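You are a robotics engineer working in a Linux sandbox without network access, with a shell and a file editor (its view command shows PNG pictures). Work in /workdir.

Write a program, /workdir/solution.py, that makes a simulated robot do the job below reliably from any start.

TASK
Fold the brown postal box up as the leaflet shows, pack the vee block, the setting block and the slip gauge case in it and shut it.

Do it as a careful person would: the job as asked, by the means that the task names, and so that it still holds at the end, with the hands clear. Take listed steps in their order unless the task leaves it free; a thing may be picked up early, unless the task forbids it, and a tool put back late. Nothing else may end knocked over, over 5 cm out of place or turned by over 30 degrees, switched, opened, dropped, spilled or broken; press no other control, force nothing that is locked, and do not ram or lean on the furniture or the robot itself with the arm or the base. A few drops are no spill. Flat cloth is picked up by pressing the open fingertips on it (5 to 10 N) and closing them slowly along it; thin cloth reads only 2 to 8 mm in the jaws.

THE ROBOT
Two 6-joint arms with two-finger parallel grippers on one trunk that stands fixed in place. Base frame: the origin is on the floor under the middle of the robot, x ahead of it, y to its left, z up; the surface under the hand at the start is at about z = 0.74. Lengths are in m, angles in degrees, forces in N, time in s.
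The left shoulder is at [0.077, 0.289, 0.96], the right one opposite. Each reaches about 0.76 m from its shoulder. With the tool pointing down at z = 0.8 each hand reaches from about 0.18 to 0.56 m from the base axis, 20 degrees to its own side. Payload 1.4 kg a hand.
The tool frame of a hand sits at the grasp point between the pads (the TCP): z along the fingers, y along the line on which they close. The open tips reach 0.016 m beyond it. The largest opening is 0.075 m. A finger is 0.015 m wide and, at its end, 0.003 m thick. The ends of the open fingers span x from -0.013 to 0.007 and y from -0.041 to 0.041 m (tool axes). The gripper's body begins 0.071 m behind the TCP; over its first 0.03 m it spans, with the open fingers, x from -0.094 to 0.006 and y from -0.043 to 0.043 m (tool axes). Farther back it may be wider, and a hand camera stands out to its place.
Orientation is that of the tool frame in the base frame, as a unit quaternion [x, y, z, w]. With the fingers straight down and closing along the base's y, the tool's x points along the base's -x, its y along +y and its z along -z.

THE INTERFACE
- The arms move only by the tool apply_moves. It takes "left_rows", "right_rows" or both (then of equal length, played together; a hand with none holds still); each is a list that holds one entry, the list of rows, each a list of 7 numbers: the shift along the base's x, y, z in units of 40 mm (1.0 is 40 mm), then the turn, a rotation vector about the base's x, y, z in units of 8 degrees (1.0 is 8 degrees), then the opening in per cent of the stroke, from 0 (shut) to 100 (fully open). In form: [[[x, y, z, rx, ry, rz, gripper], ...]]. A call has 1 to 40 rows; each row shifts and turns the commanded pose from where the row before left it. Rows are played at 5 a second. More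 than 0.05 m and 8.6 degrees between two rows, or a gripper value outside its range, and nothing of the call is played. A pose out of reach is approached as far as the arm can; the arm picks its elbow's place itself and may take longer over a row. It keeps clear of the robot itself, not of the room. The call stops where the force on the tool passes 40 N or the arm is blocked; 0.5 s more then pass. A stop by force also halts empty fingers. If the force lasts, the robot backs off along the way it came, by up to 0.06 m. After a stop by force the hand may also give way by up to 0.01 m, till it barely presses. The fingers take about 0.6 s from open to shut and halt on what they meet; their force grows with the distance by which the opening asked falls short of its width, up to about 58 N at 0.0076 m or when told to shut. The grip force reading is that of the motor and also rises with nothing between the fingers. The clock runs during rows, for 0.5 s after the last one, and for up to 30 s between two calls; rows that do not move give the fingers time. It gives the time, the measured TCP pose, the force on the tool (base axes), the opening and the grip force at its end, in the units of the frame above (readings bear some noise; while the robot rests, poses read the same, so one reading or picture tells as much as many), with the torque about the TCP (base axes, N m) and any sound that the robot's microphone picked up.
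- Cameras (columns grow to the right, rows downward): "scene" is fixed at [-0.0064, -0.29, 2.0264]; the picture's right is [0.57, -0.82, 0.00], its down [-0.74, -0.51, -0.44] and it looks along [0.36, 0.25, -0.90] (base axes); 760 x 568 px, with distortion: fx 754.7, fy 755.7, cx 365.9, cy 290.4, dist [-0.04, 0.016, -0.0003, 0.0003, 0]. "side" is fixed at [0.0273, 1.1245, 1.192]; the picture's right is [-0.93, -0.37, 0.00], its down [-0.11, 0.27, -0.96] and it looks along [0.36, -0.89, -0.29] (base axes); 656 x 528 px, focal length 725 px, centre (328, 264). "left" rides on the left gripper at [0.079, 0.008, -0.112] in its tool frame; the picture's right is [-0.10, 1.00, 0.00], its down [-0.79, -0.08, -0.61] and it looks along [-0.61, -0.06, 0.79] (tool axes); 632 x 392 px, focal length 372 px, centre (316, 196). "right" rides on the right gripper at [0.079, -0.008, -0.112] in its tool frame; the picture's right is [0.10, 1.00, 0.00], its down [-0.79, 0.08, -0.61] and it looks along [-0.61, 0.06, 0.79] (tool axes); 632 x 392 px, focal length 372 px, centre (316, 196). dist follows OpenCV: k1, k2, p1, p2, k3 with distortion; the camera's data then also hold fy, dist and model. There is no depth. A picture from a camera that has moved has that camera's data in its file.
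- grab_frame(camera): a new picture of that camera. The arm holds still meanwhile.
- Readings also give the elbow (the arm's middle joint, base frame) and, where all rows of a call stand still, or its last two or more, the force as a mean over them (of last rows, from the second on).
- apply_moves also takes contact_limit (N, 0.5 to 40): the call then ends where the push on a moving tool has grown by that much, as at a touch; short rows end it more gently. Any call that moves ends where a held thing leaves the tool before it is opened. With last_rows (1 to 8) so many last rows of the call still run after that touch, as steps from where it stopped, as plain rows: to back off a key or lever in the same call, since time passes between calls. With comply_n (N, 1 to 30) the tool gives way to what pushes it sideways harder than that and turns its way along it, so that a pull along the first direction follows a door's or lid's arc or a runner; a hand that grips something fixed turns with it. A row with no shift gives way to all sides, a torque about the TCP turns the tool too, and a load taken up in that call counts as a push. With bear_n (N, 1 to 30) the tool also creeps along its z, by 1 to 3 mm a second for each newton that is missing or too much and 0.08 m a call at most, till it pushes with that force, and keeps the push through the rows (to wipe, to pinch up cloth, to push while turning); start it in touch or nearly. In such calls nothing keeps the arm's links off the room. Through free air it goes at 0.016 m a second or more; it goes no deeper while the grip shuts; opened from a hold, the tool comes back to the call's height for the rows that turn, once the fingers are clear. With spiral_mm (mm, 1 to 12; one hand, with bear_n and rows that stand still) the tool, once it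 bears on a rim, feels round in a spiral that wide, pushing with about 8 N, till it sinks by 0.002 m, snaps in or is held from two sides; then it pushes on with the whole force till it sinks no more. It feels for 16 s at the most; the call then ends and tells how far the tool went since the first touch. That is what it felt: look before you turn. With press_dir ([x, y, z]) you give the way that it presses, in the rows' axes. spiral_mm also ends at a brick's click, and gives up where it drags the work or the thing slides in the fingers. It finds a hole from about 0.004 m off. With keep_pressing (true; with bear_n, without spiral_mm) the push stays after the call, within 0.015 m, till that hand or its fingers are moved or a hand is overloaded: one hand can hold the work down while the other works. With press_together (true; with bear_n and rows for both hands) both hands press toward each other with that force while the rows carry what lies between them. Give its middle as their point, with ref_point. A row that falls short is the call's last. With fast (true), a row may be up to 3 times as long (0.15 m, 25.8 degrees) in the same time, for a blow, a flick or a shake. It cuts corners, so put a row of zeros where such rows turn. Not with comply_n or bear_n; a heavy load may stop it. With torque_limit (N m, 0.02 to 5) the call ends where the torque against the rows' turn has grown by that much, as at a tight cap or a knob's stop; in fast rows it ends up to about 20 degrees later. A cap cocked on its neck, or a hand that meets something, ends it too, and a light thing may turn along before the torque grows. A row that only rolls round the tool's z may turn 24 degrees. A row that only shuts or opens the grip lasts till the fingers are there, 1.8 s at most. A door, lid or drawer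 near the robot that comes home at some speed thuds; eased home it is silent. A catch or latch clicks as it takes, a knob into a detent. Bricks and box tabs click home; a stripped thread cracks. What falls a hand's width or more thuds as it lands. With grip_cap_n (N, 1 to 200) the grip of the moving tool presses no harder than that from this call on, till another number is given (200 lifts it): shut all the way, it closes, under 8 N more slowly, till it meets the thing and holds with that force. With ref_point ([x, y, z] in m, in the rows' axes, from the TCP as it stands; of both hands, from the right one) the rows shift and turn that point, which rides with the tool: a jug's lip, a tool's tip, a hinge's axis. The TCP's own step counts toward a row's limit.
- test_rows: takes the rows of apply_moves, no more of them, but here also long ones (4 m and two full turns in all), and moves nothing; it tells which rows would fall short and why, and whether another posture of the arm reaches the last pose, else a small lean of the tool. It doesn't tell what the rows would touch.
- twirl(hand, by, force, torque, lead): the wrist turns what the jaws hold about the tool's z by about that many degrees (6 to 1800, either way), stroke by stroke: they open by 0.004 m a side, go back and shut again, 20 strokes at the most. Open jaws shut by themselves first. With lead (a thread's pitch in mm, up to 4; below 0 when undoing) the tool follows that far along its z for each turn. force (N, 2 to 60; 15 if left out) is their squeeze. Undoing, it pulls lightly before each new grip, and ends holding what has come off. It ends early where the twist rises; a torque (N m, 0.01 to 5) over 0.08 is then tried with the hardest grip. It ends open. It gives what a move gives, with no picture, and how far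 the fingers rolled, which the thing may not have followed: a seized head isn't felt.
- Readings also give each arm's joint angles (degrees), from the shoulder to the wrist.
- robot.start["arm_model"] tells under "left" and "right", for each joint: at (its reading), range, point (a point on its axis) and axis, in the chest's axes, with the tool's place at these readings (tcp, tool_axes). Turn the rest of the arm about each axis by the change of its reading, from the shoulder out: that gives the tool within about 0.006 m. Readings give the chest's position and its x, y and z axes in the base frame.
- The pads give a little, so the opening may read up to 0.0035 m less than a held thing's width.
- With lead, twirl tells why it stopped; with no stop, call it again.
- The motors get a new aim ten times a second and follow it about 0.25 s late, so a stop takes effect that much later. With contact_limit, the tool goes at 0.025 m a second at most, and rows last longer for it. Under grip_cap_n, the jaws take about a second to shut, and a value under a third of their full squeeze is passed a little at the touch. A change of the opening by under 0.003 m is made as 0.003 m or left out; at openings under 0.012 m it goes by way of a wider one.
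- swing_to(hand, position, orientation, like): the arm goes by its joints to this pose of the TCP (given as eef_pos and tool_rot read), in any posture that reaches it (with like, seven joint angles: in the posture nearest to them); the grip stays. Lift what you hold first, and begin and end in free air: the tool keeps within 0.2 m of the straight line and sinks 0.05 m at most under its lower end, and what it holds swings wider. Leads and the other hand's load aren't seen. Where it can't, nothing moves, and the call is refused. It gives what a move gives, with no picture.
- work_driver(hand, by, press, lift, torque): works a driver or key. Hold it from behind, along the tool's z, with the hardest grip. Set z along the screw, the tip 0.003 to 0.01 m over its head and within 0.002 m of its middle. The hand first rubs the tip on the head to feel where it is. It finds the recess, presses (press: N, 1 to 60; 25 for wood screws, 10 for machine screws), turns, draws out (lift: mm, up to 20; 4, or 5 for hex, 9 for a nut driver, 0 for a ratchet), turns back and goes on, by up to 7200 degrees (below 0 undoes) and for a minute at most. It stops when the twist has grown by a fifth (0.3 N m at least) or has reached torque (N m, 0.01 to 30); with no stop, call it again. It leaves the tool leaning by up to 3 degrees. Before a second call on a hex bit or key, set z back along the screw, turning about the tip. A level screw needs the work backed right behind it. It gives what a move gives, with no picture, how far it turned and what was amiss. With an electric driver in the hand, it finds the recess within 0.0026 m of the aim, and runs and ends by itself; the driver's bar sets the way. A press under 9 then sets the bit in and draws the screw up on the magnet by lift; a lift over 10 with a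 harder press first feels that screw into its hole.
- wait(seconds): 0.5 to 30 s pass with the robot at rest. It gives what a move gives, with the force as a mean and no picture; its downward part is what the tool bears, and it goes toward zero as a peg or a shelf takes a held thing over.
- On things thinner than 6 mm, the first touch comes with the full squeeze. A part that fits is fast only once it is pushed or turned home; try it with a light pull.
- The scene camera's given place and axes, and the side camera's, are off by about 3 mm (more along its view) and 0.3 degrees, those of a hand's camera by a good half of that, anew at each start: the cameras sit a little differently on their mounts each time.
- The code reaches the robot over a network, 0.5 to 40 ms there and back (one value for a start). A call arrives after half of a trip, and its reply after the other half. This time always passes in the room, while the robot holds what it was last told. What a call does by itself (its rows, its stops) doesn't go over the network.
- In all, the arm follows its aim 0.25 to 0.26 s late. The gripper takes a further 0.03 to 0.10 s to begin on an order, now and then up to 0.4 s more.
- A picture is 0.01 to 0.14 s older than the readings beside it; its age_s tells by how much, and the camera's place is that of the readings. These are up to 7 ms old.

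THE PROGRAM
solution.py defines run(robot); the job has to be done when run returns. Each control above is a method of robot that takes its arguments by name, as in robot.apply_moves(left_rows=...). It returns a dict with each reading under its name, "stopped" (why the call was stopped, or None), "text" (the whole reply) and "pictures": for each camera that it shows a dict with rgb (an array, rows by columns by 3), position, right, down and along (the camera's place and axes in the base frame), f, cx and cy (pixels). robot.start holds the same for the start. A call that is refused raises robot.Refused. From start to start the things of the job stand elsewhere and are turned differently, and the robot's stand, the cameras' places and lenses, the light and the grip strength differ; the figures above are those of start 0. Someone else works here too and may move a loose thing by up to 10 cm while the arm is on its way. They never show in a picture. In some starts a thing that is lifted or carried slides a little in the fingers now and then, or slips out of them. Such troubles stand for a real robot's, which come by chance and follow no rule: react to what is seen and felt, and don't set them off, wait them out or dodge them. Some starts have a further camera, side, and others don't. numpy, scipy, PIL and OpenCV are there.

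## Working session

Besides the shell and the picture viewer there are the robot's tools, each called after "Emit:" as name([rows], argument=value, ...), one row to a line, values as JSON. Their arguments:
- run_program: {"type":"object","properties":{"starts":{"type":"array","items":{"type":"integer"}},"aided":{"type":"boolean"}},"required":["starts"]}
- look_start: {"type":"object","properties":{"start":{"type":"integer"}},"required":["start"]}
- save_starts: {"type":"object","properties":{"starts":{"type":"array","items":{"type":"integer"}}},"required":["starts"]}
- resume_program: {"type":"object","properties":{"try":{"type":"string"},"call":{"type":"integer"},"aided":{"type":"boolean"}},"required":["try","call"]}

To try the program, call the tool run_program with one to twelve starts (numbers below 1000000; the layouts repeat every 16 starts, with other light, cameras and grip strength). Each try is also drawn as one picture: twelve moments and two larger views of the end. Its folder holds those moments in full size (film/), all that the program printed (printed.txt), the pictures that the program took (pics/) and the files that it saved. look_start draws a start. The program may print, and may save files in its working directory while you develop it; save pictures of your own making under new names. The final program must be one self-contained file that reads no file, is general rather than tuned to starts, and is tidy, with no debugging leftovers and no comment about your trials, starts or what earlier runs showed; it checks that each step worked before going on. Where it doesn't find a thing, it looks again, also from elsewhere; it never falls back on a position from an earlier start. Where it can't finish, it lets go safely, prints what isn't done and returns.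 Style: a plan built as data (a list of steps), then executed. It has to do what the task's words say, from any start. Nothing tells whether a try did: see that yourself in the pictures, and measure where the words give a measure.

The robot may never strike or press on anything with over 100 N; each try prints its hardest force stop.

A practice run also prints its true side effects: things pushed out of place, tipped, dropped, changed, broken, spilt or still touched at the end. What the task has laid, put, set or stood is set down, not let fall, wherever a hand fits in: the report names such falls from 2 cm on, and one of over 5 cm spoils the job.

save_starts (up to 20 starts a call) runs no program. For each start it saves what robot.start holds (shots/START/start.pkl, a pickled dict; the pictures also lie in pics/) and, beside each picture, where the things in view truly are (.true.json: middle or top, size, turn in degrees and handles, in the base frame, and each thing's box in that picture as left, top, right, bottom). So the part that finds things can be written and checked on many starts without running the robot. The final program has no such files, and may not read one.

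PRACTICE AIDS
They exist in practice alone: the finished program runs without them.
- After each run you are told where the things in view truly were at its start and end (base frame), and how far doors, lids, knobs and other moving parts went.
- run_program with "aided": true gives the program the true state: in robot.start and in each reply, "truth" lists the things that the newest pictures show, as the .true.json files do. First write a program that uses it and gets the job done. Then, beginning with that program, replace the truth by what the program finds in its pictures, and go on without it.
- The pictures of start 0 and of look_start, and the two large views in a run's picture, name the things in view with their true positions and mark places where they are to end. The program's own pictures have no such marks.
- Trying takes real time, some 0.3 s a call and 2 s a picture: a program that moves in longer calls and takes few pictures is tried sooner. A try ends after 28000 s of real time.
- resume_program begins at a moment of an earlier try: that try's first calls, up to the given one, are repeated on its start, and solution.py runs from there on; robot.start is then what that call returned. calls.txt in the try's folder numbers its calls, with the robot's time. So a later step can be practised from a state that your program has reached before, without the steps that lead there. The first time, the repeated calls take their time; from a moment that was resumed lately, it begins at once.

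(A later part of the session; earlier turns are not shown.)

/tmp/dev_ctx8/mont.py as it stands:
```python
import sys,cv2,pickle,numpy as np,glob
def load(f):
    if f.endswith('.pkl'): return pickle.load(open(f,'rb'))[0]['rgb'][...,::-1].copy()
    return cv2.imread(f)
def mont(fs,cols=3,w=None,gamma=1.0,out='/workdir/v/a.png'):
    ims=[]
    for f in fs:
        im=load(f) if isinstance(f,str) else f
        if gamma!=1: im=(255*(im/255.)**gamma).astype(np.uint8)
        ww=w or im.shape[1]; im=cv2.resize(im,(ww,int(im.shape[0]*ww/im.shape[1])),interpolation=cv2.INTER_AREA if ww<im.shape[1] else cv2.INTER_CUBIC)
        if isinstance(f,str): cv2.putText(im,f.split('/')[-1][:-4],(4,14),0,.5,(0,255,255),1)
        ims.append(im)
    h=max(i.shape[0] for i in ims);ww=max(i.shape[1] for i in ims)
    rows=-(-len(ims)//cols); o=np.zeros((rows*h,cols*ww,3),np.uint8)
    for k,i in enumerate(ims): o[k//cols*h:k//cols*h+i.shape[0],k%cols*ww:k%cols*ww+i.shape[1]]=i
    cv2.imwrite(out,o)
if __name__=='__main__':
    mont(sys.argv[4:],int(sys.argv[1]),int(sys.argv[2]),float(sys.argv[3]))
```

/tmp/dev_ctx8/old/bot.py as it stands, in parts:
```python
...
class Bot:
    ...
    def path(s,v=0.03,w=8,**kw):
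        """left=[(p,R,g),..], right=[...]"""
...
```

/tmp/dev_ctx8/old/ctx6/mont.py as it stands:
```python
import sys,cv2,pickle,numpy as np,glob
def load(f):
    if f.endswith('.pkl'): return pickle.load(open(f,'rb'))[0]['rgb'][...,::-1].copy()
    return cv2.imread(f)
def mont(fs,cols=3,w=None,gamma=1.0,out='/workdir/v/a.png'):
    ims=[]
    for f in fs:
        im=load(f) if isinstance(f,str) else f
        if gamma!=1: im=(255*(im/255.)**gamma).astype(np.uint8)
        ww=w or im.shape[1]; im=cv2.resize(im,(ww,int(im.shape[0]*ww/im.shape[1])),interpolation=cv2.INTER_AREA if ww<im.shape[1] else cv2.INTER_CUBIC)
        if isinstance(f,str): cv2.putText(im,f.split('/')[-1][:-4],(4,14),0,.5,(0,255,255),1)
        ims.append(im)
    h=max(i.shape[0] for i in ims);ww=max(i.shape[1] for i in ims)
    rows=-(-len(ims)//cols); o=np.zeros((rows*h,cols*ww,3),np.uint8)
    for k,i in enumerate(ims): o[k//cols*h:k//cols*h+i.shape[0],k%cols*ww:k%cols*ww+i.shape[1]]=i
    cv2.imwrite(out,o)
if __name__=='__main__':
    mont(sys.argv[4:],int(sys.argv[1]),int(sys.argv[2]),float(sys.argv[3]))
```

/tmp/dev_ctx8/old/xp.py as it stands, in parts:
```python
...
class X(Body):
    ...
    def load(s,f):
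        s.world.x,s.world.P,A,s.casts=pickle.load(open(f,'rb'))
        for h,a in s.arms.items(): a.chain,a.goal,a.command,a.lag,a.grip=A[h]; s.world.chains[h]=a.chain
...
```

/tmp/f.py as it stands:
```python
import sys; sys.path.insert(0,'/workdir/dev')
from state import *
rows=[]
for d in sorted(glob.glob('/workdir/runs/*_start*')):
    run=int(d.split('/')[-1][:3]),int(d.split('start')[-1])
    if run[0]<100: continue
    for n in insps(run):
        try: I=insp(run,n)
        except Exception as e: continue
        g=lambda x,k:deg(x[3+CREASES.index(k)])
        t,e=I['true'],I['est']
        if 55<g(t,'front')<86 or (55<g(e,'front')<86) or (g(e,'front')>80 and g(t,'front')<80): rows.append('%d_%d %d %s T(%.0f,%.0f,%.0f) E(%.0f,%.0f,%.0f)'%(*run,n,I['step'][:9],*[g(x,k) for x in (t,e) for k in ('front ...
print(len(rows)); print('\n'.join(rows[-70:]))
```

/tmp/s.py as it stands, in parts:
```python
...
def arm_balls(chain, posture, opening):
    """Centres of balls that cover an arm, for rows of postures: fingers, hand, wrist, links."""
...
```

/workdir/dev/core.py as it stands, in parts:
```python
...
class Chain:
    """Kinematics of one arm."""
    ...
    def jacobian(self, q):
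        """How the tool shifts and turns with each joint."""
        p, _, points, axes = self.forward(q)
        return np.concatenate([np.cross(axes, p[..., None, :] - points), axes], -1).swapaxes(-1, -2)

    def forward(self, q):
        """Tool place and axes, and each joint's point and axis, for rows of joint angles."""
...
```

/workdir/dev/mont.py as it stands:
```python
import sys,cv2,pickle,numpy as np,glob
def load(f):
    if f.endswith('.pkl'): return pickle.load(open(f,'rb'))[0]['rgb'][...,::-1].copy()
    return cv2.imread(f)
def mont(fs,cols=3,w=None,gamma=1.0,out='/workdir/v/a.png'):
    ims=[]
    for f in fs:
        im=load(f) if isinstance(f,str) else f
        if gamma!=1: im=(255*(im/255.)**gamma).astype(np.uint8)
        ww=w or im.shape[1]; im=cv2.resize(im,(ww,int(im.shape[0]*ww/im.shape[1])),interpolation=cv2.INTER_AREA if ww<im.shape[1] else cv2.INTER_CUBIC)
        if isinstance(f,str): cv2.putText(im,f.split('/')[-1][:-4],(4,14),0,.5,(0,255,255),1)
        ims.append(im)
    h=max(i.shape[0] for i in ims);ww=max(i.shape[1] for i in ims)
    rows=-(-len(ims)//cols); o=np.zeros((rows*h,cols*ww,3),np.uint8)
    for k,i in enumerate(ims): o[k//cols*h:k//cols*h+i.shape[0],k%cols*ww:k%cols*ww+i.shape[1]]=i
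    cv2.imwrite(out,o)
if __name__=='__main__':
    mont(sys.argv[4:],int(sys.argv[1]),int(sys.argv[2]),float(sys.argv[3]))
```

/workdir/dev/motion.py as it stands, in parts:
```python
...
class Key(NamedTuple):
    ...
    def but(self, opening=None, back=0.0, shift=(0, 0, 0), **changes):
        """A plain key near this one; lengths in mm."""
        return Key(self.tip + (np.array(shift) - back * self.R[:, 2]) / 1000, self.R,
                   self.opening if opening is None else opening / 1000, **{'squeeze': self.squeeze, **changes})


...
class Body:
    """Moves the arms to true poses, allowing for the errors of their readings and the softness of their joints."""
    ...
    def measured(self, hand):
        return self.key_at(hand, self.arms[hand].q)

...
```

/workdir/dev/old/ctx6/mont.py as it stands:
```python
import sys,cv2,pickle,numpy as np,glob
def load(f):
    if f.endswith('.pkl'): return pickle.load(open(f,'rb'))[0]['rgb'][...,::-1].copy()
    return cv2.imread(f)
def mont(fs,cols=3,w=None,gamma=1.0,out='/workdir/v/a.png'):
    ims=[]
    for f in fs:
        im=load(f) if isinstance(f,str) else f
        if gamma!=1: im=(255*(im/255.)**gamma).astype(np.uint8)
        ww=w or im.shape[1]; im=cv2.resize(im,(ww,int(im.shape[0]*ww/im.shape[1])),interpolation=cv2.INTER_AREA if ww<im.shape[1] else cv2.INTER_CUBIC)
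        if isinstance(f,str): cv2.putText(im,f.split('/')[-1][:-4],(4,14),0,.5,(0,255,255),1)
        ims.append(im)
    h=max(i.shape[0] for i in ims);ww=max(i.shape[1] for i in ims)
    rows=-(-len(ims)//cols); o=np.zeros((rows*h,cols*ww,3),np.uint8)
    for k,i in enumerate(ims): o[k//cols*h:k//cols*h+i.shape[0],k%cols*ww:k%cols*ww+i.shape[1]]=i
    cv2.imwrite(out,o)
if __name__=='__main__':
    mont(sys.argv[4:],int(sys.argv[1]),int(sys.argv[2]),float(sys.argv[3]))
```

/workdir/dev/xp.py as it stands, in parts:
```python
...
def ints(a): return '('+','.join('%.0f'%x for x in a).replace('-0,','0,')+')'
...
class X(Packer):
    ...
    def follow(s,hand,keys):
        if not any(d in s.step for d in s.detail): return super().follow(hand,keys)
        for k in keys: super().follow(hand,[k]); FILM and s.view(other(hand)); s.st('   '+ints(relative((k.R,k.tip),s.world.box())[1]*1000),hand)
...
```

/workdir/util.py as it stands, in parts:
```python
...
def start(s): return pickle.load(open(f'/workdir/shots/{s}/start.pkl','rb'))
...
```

View /workdir/v/a.png

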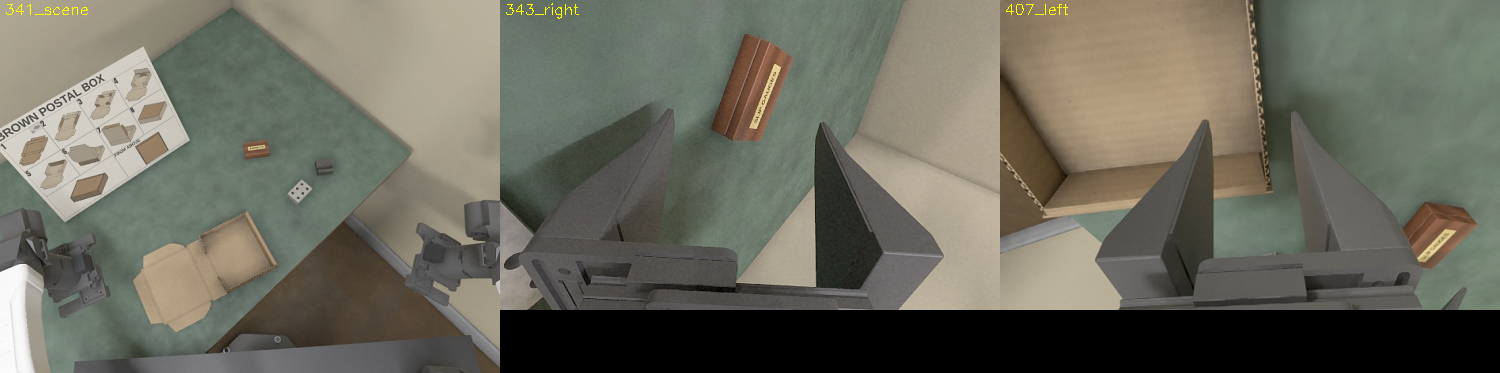

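Emit:
resume_program(try="165_start114", call=311, aided=true)

```text
start 114: the program ran to its end; ended at 741 s after 4 calls; force stops 1, the hardest at 51 N; side effects: green bench is still touched; post setting is still touched; picture: runs/166_start114/film.png
truly, at the start (base frame, m): brown postal box middle [0.536, 0.079, 0.741], turned 134.0 degrees; vee block middle [0.641, -0.195, 0.752], turned 4.0 degrees; brown postal box inside top [0.535, 0.078, 0.743], turned 134.0 degrees; setting block middle [0.576, -0.114, 0.75], turned 121.0 degrees; slip gauge case middle [0.718, -0.002, 0.751], turned 96.0 degrees; brown postal box lid flap middle [0.352, -0.101, 0.741], turned to -0.0 degrees (shut 90.0, open 0.0); brown postal box lid middle [0.41, -0.044, 0.741], turned to -0.0 degrees (shut 90.0, open 0.0); brown postal box right lid wing middle [0.345, 0.019, 0.741], turned to 0.0 degrees (shut 90.0, open 0.0); brown postal box left lid wing middle [0.472, -0.111, 0.741], turned to 0.0 degrees (shut 90.0, open 0.0); brown postal box right back ear middle [0.402, 0.088, 0.741], turned to 0.0 degrees (shut 90.0, open 0.0); brown postal box back wall middle [0.471, 0.015, 0.741], turned to -0.0 degrees (shut 90.0, open 0.0); brown postal box right side middle [0.466, 0.151, 0.741], turned to 0.0 degrees (shut 90.0, open 0.0); brown postal box left back ear middle [0.542, -0.056, 0.741], turned to 0.0 degrees (shut 90.0, open 0.0); brown postal box right front ear middle [0.532, 0.215, 0.741], turned to -0.0 degrees (shut 90.0, open 0.0); brown postal box left side middle [0.606, 0.007, 0.741], turned to 0.0 degrees (shut 90.0, open 0.0); brown postal box front wall middle [0.601, 0.142, 0.741], turned to -0.0 degrees (shut 90.0, open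 0.0)
truly, at the end (base frame, m): brown postal box middle [0.406, 0.071, 0.742], turned 24.0 degrees; vee block middle [0.641, -0.195, 0.752], turned 4.0 degrees; brown postal box inside top [0.405, 0.072, 0.743], turned 24.0 degrees; setting block middle [0.567, -0.114, 0.75], turned 132.0 degrees; slip gauge case middle [0.696, -0.004, 0.751], turned 94.0 degrees; brown postal box right front ear middle [0.486, 0.032, 0.76], turned to 89.5 degrees (shut 90.0, open 0.0); brown postal box right side middle [0.48, 0.104, 0.761], turned to 91.8 degrees (shut 90.0, open 0.0); brown postal box front wall middle [0.435, 0.005, 0.761], turned to 89.2 degrees (shut 90.0, open 0.0); brown postal box wall top middle [0.434, 0.008, 0.78], turned to 90.8 degrees (shut 90.0, open 0.0); brown postal box inner wall middle [0.432, 0.012, 0.761], turned to 88.2 degrees (shut 90.0, open 0.0); brown postal box lid flap middle [0.301, 0.306, 0.742], turned to 0.0 degrees (shut 90.0, open 0.0); brown postal box left front ear middle [0.381, -0.015, 0.76], turned to 89.5 degrees (shut 90.0, open 0.0); brown postal box right back ear middle [0.431, 0.16, 0.76], turned to 82.4 degrees (shut 90.0, open 0.0); brown postal box lid middle [0.334, 0.232, 0.742], turned to 0.1 degrees (shut 90.0, open 0.0); brown postal box right lid wing middle [0.416, 0.271, 0.742], turned to 0.0 degrees (shut 90.0, open 0.0); brown postal box left lid wing middle [0.25, 0.197, 0.742], turned to 0.0 degrees (shut 90.0, open 0.0)
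truly, parts that move: brown postal box lid flap turns from 90 (shut) to 0 (open) degrees: -0 at the start, -0 to -0 on the way, 0 at the end; brown postal box lid turns from 90 (shut) to 0 (open) degrees: -0 at the start, -0.1 to 0.3 on the way, 0.1 at the end; brown postal box right lid wing turns from 90 (shut) to 0 (open) degrees: 0 at the start, 0 to 0 on the way, 0 at the end; brown postal box left lid wing turns from 90 (shut) to 0 (open) degrees: 0 at the start, -0.1 to 0 on the way, 0 at the end; brown postal box right back ear turns from 90 (shut) to 0 (open) degrees: 0 at the start, -38.8 to 82.5 on the way, 82.4 at the end; brown postal box back wall turns from 90 (shut) to 0 (open) degrees: -0 at the start, -0.3 to 8.1 on the way, -0.1 at the end; brown postal box right side turns from 90 (shut) to 0 (open) degrees: 0 at the start, 0 to 147.8 on the way, 91.8 at the end; brown postal box left back ear turns from 90 (shut) to 0 (open) degrees: 0 at the start, -38.1 to 84.8 on the way, 84.7 at the end
{'t': 739.8, 'right_eef_pos': [0.6403, -0.0138, 0.7588], 'right_ft_force': [8.8, 0.4, -0.2], 'right_joint angles': [18.2, 70.3, 0.0, 73.5, -18.8, 72.8, 88.1], 'right_elbow': [0.3148, -0.216, 1.049], 'right_gripper_width': 0.0} stopped in row 17 (right hand): the force on the tool passed its limit at 51 N (the readings are from after th
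t: 739.8
left_eef_pos: [0.303, 0.3968, 0.9816]
left_tool_rot: [0.602, 0.792, -0.044, 0.092]
left_ft_force: [-1.1, -0.6, -0.5]
left_wrist_torque: [0.0, 0.0, 0.02]
left_gripper_width: 0.075
left_finger_force: 0.2
left_joint angles: [-19.6, -4.5, 0.0, 107.3, 75.6, 78.3, -93.9]
left_elbow: [0.0589, 0.3, 1.2229]
right_eef_pos: [0.6403, -0.0138, 0.7588]
right_tool_rot: [0.447, 0.758, 0.444, 0.168]
right_ft_force: [8.8, 0.4, -0.2]
right_wrist_torque: [1.55, 1.53, 2.4]
right_gripper_width: 0.0
right_finger_force: 29.0
right_joint angles: [18.2, 70.3, 0.0, 73.5, -18.8, 72.8, 88.1]
right_elbow: [0.3148,
{'t': 741.3, 'right_eef_pos': [0.6408, -0.014, 0.7587], 'right_ft_force': [8.2, 0.2, -0.5], 'right_joint angles': [18.0, 70.6, 0.0, 72.4, -17.1, 72.0, 89.3], 'right_elbow': [0.3159, -0.2171, 1.048], 'right_gripper_width': 0.0}
```

```bash
cd /workdir && ls runs/166_start114/pics | tail -6; python3 - <<'EOF'
import sys,glob,cv2; sys.path.insert(0,'dev')
from mont import *
f=sorted(glob.glob('runs/166_start114/pics/*.png'))[-3:]
ims=[cv2.imread(x) for x in f]; ims[0]=ims[0][150:400,320:660]
mont(ims,3,600,.7)
EOF
```

```text
359_scene.json
359_scene.png
360_left.json
360_left.png
361_right.json
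361_right.png
```

View /workdir/v/a.png

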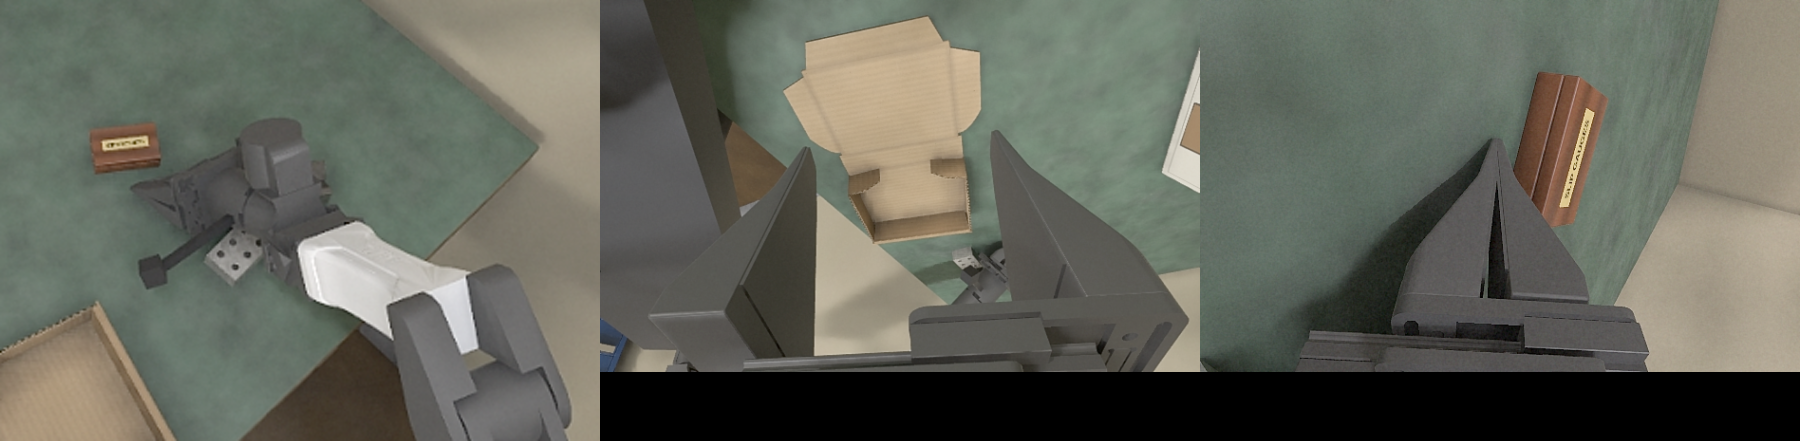

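```bash
cd /workdir && cat > solution.py <<'EOF'
import sys; sys.path[:0]=['/workdir/dev','/workdir']
from xp import *
def run(robot):
    S=pickle.load(open('/workdir/shots/18/start.pkl','rb'))
    for k in ('arm_model','chest position'): robot.start.setdefault(k,S[k])
    b=Body(robot); h='right'
    def show(t): r=b.reply; print(t,*[r['right_'+k] for k in ('eef_pos','ft_force','wrist_torque','joint angles','gripper_width','finger_force')],(r.get('stopped') or '')[:85])
    def tr(t,keys):
        with suppress(Trouble): b.follow(h,keys)
        show(t)
    show('start')
    tr('stay',[b.measured(h).but(0,pause=3)])
    tr('open',[b.measured(h).but(14,pause=3)])
    tr('open',[b.measured(h).but(75,pause=3)])
    tr('lift',[b.measured(h).but(0,back=30,shift=25*UP)])
    tr('lift',[b.measured(h).but(0,shift=40*UP)])
EOF
```

```text
(no output)
```

Emit:
resume_program(try="165_start114", call=311)

```text
start 114: the program ran to its end; ended at 747 s after 5 calls; force stops 3, the hardest at 51 N; side effects: green bench is still touched; picture: runs/167_start114/film.png
truly, at the start (base frame, m): brown postal box middle [0.536, 0.079, 0.741], turned 134.0 degrees; vee block middle [0.641, -0.195, 0.752], turned 4.0 degrees; brown postal box inside top [0.535, 0.078, 0.743], turned 134.0 degrees; setting block middle [0.576, -0.114, 0.75], turned 121.0 degrees; slip gauge case middle [0.718, -0.002, 0.751], turned 96.0 degrees; brown postal box lid flap middle [0.352, -0.101, 0.741], turned to -0.0 degrees (shut 90.0, open 0.0); brown postal box lid middle [0.41, -0.044, 0.741], turned to -0.0 degrees (shut 90.0, open 0.0); brown postal box right lid wing middle [0.345, 0.019, 0.741], turned to 0.0 degrees (shut 90.0, open 0.0); brown postal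 box left lid wing middle [0.472, -0.111, 0.741], turned to 0.0 degrees (shut 90.0, open 0.0); brown postal box right back ear middle [0.402, 0.088, 0.741], turned to 0.0 degrees (shut 90.0, open 0.0); brown postal box back wall middle [0.471, 0.015, 0.741], turned to -0.0 degrees (shut 90.0, open 0.0); brown postal box right side middle [0.466, 0.151, 0.741], turned to 0.0 degrees (shut 90.0, open 0.0); brown postal box left back ear middle [0.542, -0.056, 0.741], turned to 0.0 degrees (shut 90.0, open 0.0); brown postal box right front ear middle [0.532, 0.215, 0.741], turned to -0.0 degrees (shut 90.0, open 0.0); brown postal box left side middle [0.606, 0.007, 0.741], turned to 0.0 degrees (shut 90.0, open 0.0); brown postal box front wall middle [0.601, 0.142, 0.741], turned to -0.0 degrees (shut 90.0, open 0.0)
truly, at the end (base frame, m): brown postal box middle [0.406, 0.071, 0.742], turned 24.0 degrees; vee block middle [0.641, -0.195, 0.752], turned 4.0 degrees; brown postal box inside top [0.405, 0.072, 0.743], turned 24.0 degrees; setting block middle [0.567, -0.114, 0.75], turned 132.0 degrees; slip gauge case middle [0.698, -0.004, 0.751], turned 95.0 degrees; brown postal box right side middle [0.48, 0.104, 0.761], turned to 91.8 degrees (shut 90.0, open 0.0); brown postal box front wall middle [0.435, 0.005, 0.761], turned to 89.2 degrees (shut 90.0, open 0.0); brown postal box wall top middle [0.434, 0.008, 0.78], turned to 90.8 degrees (shut 90.0, open 0.0); brown postal box inner wall middle [0.432, 0.012, 0.761], turned to 88.2 degrees (shut 90.0, open 0.0); brown postal box lid flap middle [0.301, 0.306, 0.742], turned to 0.0 degrees (shut 90.0, open 0.0); brown postal box right back ear middle [0.431, 0.16, 0.76], turned to 82.4 degrees (shut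 90.0, open 0.0); brown postal box lid middle [0.334, 0.232, 0.742], turned to 0.1 degrees (shut 90.0, open 0.0); brown postal box right lid wing middle [0.416, 0.271, 0.742], turned to 0.0 degrees (shut 90.0, open 0.0); brown postal box left lid wing middle [0.25, 0.197, 0.742], turned to 0.0 degrees (shut 90.0, open 0.0); brown postal box left side middle [0.332, 0.038, 0.761], turned to 92.0 degrees (shut 90.0, open 0.0); brown postal box back wall middle [0.369, 0.154, 0.742], turned to -0.1 degrees (shut 90.0, open 0.0)
truly, parts that move: brown postal box lid flap turns from 90 (shut) to 0 (open) degrees: -0 at the start, -0 to -0 on the way, 0 at the end; brown postal box lid turns from 90 (shut) to 0 (open) degrees: -0 at the start, -0 to 0.1 on the way, 0.1 at the end; brown postal box right lid wing turns from 90 (shut) to 0 (open) degrees: 0 at the start, 0 to 0 on the way, 0 at the end; brown postal box left lid wing turns from 90 (shut) to 0 (open) degrees: 0 at the start, 0 to 0 on the way, 0 at the end; brown postal box right back ear turns from 90 (shut) to 0 (open) degrees: 0 at the start, 0 to 82.4 on the way, 82.4 at the end; brown postal box back wall turns from 90 (shut) to 0 (open) degrees: -0 at the start, -0.1 to -0 on the way, -0.1 at the end; brown postal box right side turns from 90 (shut) to 0 (open) degrees: 0 at the start, 0 to 91.8 on the way, 91.8 at the end; brown postal box left back ear turns from 90 (shut) to 0 (open) degrees: 0 at the start, 0 to 0 on the way, 0 at the end
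start [0.6403, -0.0138, 0.7588] [8.8, 0.4, -0.2] [1.55, 1.53, 2.4] [18.2, 70.3, 0.0, 73.5, -18.8, 72.8, 88.1] 0.0 29.0 stopped in row 17 (right hand): the force on the tool passed its limit at 51 N (the r
stay [0.6407, -0.0139, 0.7587] [9.5, 0.7, -0.5] [1.07, 2.0, 2.17] [18.0, 70.6, 0.0, 72.6, -17.3, 72.1, 89.1] 0.0 30.5 
open [0.6452, -0.0132, 0.7638] [7.8, -1.5, -1.0] [1.65, 1.75, 2.32] [17.4, 71.6, 0.0, 70.5, -16.6, 69.7, 92.0] 0.0133 0.1 
open [0.6601, -0.0092, 0.7875] [6.4, 1.3, 4.7] [-0.72, 1.97, 1.34] [17.5, 71.0, 0.0, 67.4, -16.1, 70.3, 91.2] 0.0738 0.1 
lift [0.6552, -0.0123, 0.7821] [9.6, 2.2, -4.1] [0.57, 1.33, 2.52] [17.4, 70.6, 0.0, 70.4, -19.2, 70.5, 91.5] 0.053 0.2 stopped in row 4 (right hand): the force on the tool passed its limit at 47 N (the re
lift [0.6493, -0.0136, 0.7709] [13.2, 4.5, -5.3] [0.26, 1.57, 2.46] [17.2, 71.2, 0.0, 69.9, -16.2, 69.7, 92.8] 0.0264 0.0 stopped in row 4 (right hand): the force on the tool passed its limit at 46 N (the re
```

```bash
cd /workdir; cat > /tmp/h.py <<'EOF'
import sys; sys.path[:0]=['/workdir/dev','/workdir']
from xp import *
np.set_printoptions(precision=3)
S=pickle.load(open('/workdir/shots/18/start.pkl','rb'))
c=Chain(S['arm_model']['right'],np.array(S['chest position'])); print(deg(c.limits).T)
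for q,F,T in [([18.2,70.3,73.5,-18.8,72.8,88.1],[8.8,.4,-.2],[1.55,1.53,2.4]),([18.0,70.6,72.6,-17.3,72.1,89.1],[9.5,.7,-.5],[1.07,2.0,2.17]),([17.5,71.0,67.4,-16.1,70.3,91.2],[6.4,1.3,4.7],[-.72,1.97,1.34]),([17.2,71.2,69.9,-16.2,69.7,92.8],[13.2,4.5,-5.3],[.26,1.57,2.46])]:
    p,R,pts,ax=c.forward(rad(q)); print(c.jacobian(rad(q)).T@np.r_[F,T],p)
B=arm_balls(c,c.forward(rad([18.2,70.3,73.5,-18.8,72.8,88.1])),0); print(R); print(ints(1000*(B[:,2]-RADII-.74)))
EOF
python3 /tmp/h.py
```

```text
[[-148.  -88.    2.  -88.    2. -118.]
 [ 173.  118.  175.   88.  178.  118.]]
[ 0.109 -0.61  -1.413 -0.075 -2.095  0.698] [ 0.641 -0.013  0.759]
[-0.144  0.017 -0.917  0.468 -1.665  0.75 ] [ 0.641 -0.014  0.759]
[ 0.256 -2.031 -1.415  0.492 -0.695  0.286] [ 0.66  -0.009  0.788]
[ 1.338  2.113 -0.396  0.674 -1.051 -0.109] [ 0.65  -0.014  0.771]
[[-0.522  0.573  0.632]
 [ 0.819  0.129  0.559]
 [ 0.238  0.809 -0.537]]
(12,10,17,15,24,21,32,30,29,43,40,35,38,37,53,42,9,8,13,11,18,15,20,18,17,21,18,17,18,17,26,15,29,43,55,64,62,13,55,5,38,29,72,75,77,78,71,85,102,109,254,271,246,215,184,152,216,242)
```

View /workdir/runs/167_start114/film.png

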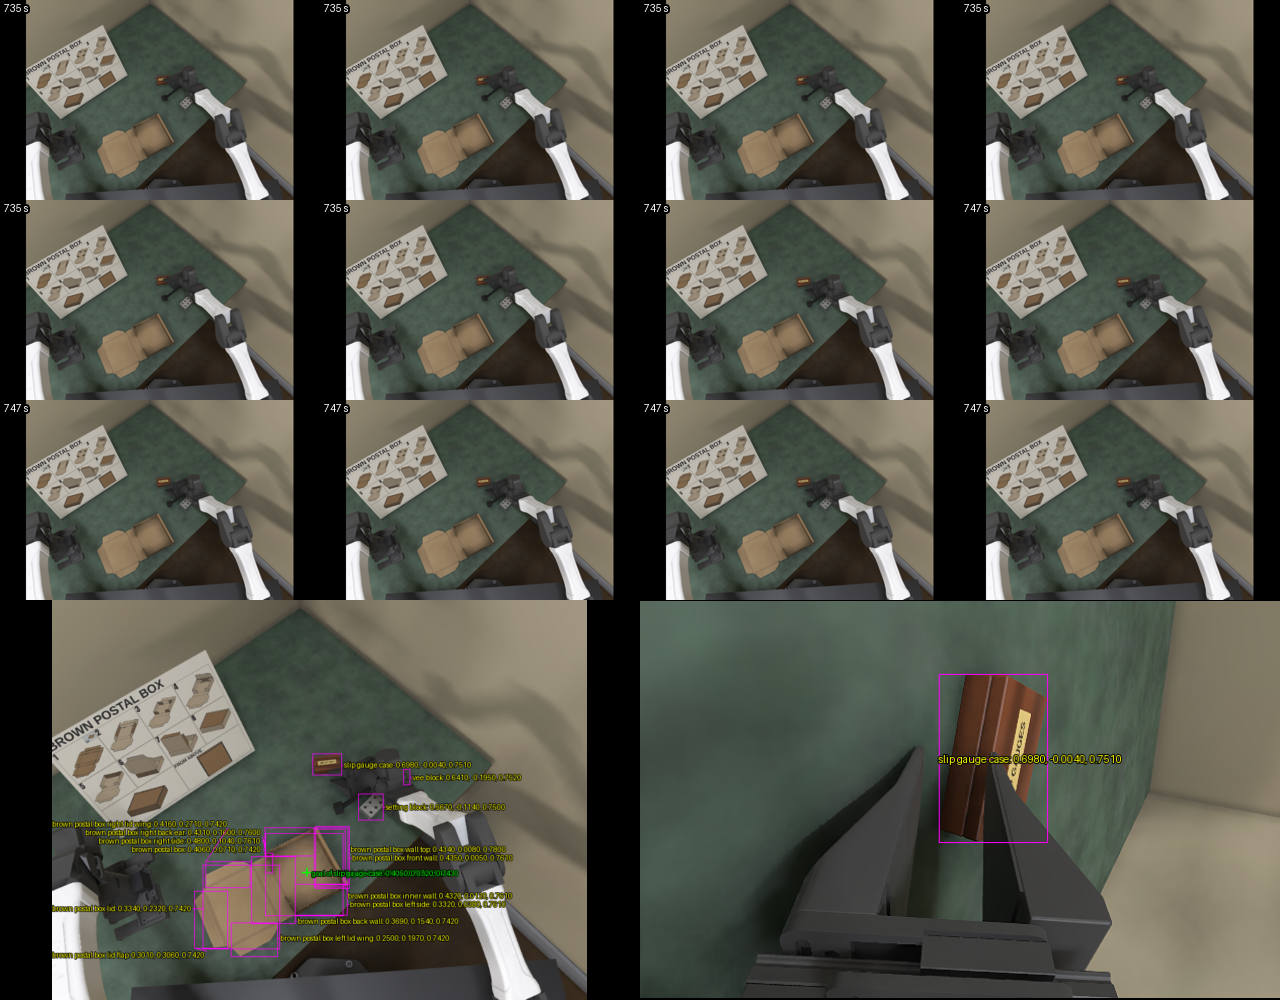

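```bash
cd /workdir && cp dev/old/run164/solution.py solution.py && wc solution.py && for f in core model vision shape finding motion moves job; do cmp dev/$f.py dev/old/run164/$f.py; done; grep -n "^def \|^class " dev/moves.py dev/job.py dev/motion.py
```

```text
  2316  14938 119148 solution.py
dev/moves.py:6:def hand_axes(fingers, camera_side):
dev/moves.py:12:def pose(tip, R, opening, finger=0, **how):
dev/moves.py:17:def on_panel(name, angles, out, along=0.0, above=0.0):
dev/moves.py:25:def pinch(name, angles, out, along, slant, camera, opening, above=0.0, roll=0.0, **how):
dev/moves.py:33:def variants(way, **choices):
dev/moves.py:37:def pins(us, vs, best, force):
dev/moves.py:45:def flicks(name, length, places, leans, now, stages):
dev/moves.py:71:def lifts(ear, angles):
dev/moves.py:77:def wall(front, top, inner):
dev/moves.py:81:def raises(angles):
dev/moves.py:86:def ajar(angle):
dev/moves.py:92:def hoists(angles):
dev/moves.py:97:def hauls(ear, angles):
dev/moves.py:117:def lifted(angles, by):
dev/moves.py:123:def lid_grasps(upper):
dev/moves.py:130:def rolls(name, angles):
dev/moves.py:155:def presses(angles):
dev/moves.py:165:def levels(angles):
dev/moves.py:174:def crimps(ear, angles):
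dev/moves.py:197:def strokes(angles, stages, leanings, ending):
dev/moves.py:217:def bends(angles):
dev/moves.py:228:def tucks(angles):
dev/moves.py:252:def steers(angles, handles, frames, down):
dev/moves.py:267:def squares(side, angles):
dev/moves.py:271:def slides(angles, handles, now, goal):
dev/moves.py:276:def rocks(crease, by, angles):
dev/moves.py:281:def rakes(name, length, anchor, top, angles):
dev/moves.py:307:def over(item, R):
dev/moves.py:314:def hands_over(item, lying, goal, rise, skews=(0,)):
dev/moves.py:338:def packs(item, start):
dev/moves.py:342:def nudges(item, start, turn, stroke, bearing):
dev/moves.py:359:def draws(shift, spot=(0, 30, 3), force=6, weight=1.5, headings=range(0, 360, 20), leans=(0, 20, 40)):
dev/moves.py:372:def drags(item, start, shift):
dev/moves.py:378:def shuts(angles):
dev/moves.py:407:def gazes(target, distance, roll):
dev/job.py:10:def cheapest(cost, places, count):
dev/job.py:19:class Packer(Body):
dev/job.py:375:class Survey(NamedTuple):
dev/job.py:389:class Fold(NamedTuple):
dev/job.py:415:class Lock(Fold):
dev/job.py:420:class Fetch(NamedTuple):
dev/job.py:437:class Pack(NamedTuple):
dev/job.py:471:def side_steps(ear):
dev/job.py:487:def ear_step(ear, yaw):
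dev/job.py:529:def attempt(packer, step):
dev/job.py:544:def execute(packer, plan):
dev/job.py:556:def run(robot):
dev/motion.py:8:class Key(NamedTuple):
dev/motion.py:34:def columns(keys, *fields):
dev/motion.py:38:class Arm:
dev/motion.py:80:class Body:
dev/motion.py:386:class Choice(NamedTuple):
dev/motion.py:394:def arm_gaps(centres, told, partner):
dev/motion.py:404:def merit(room, cost):
```

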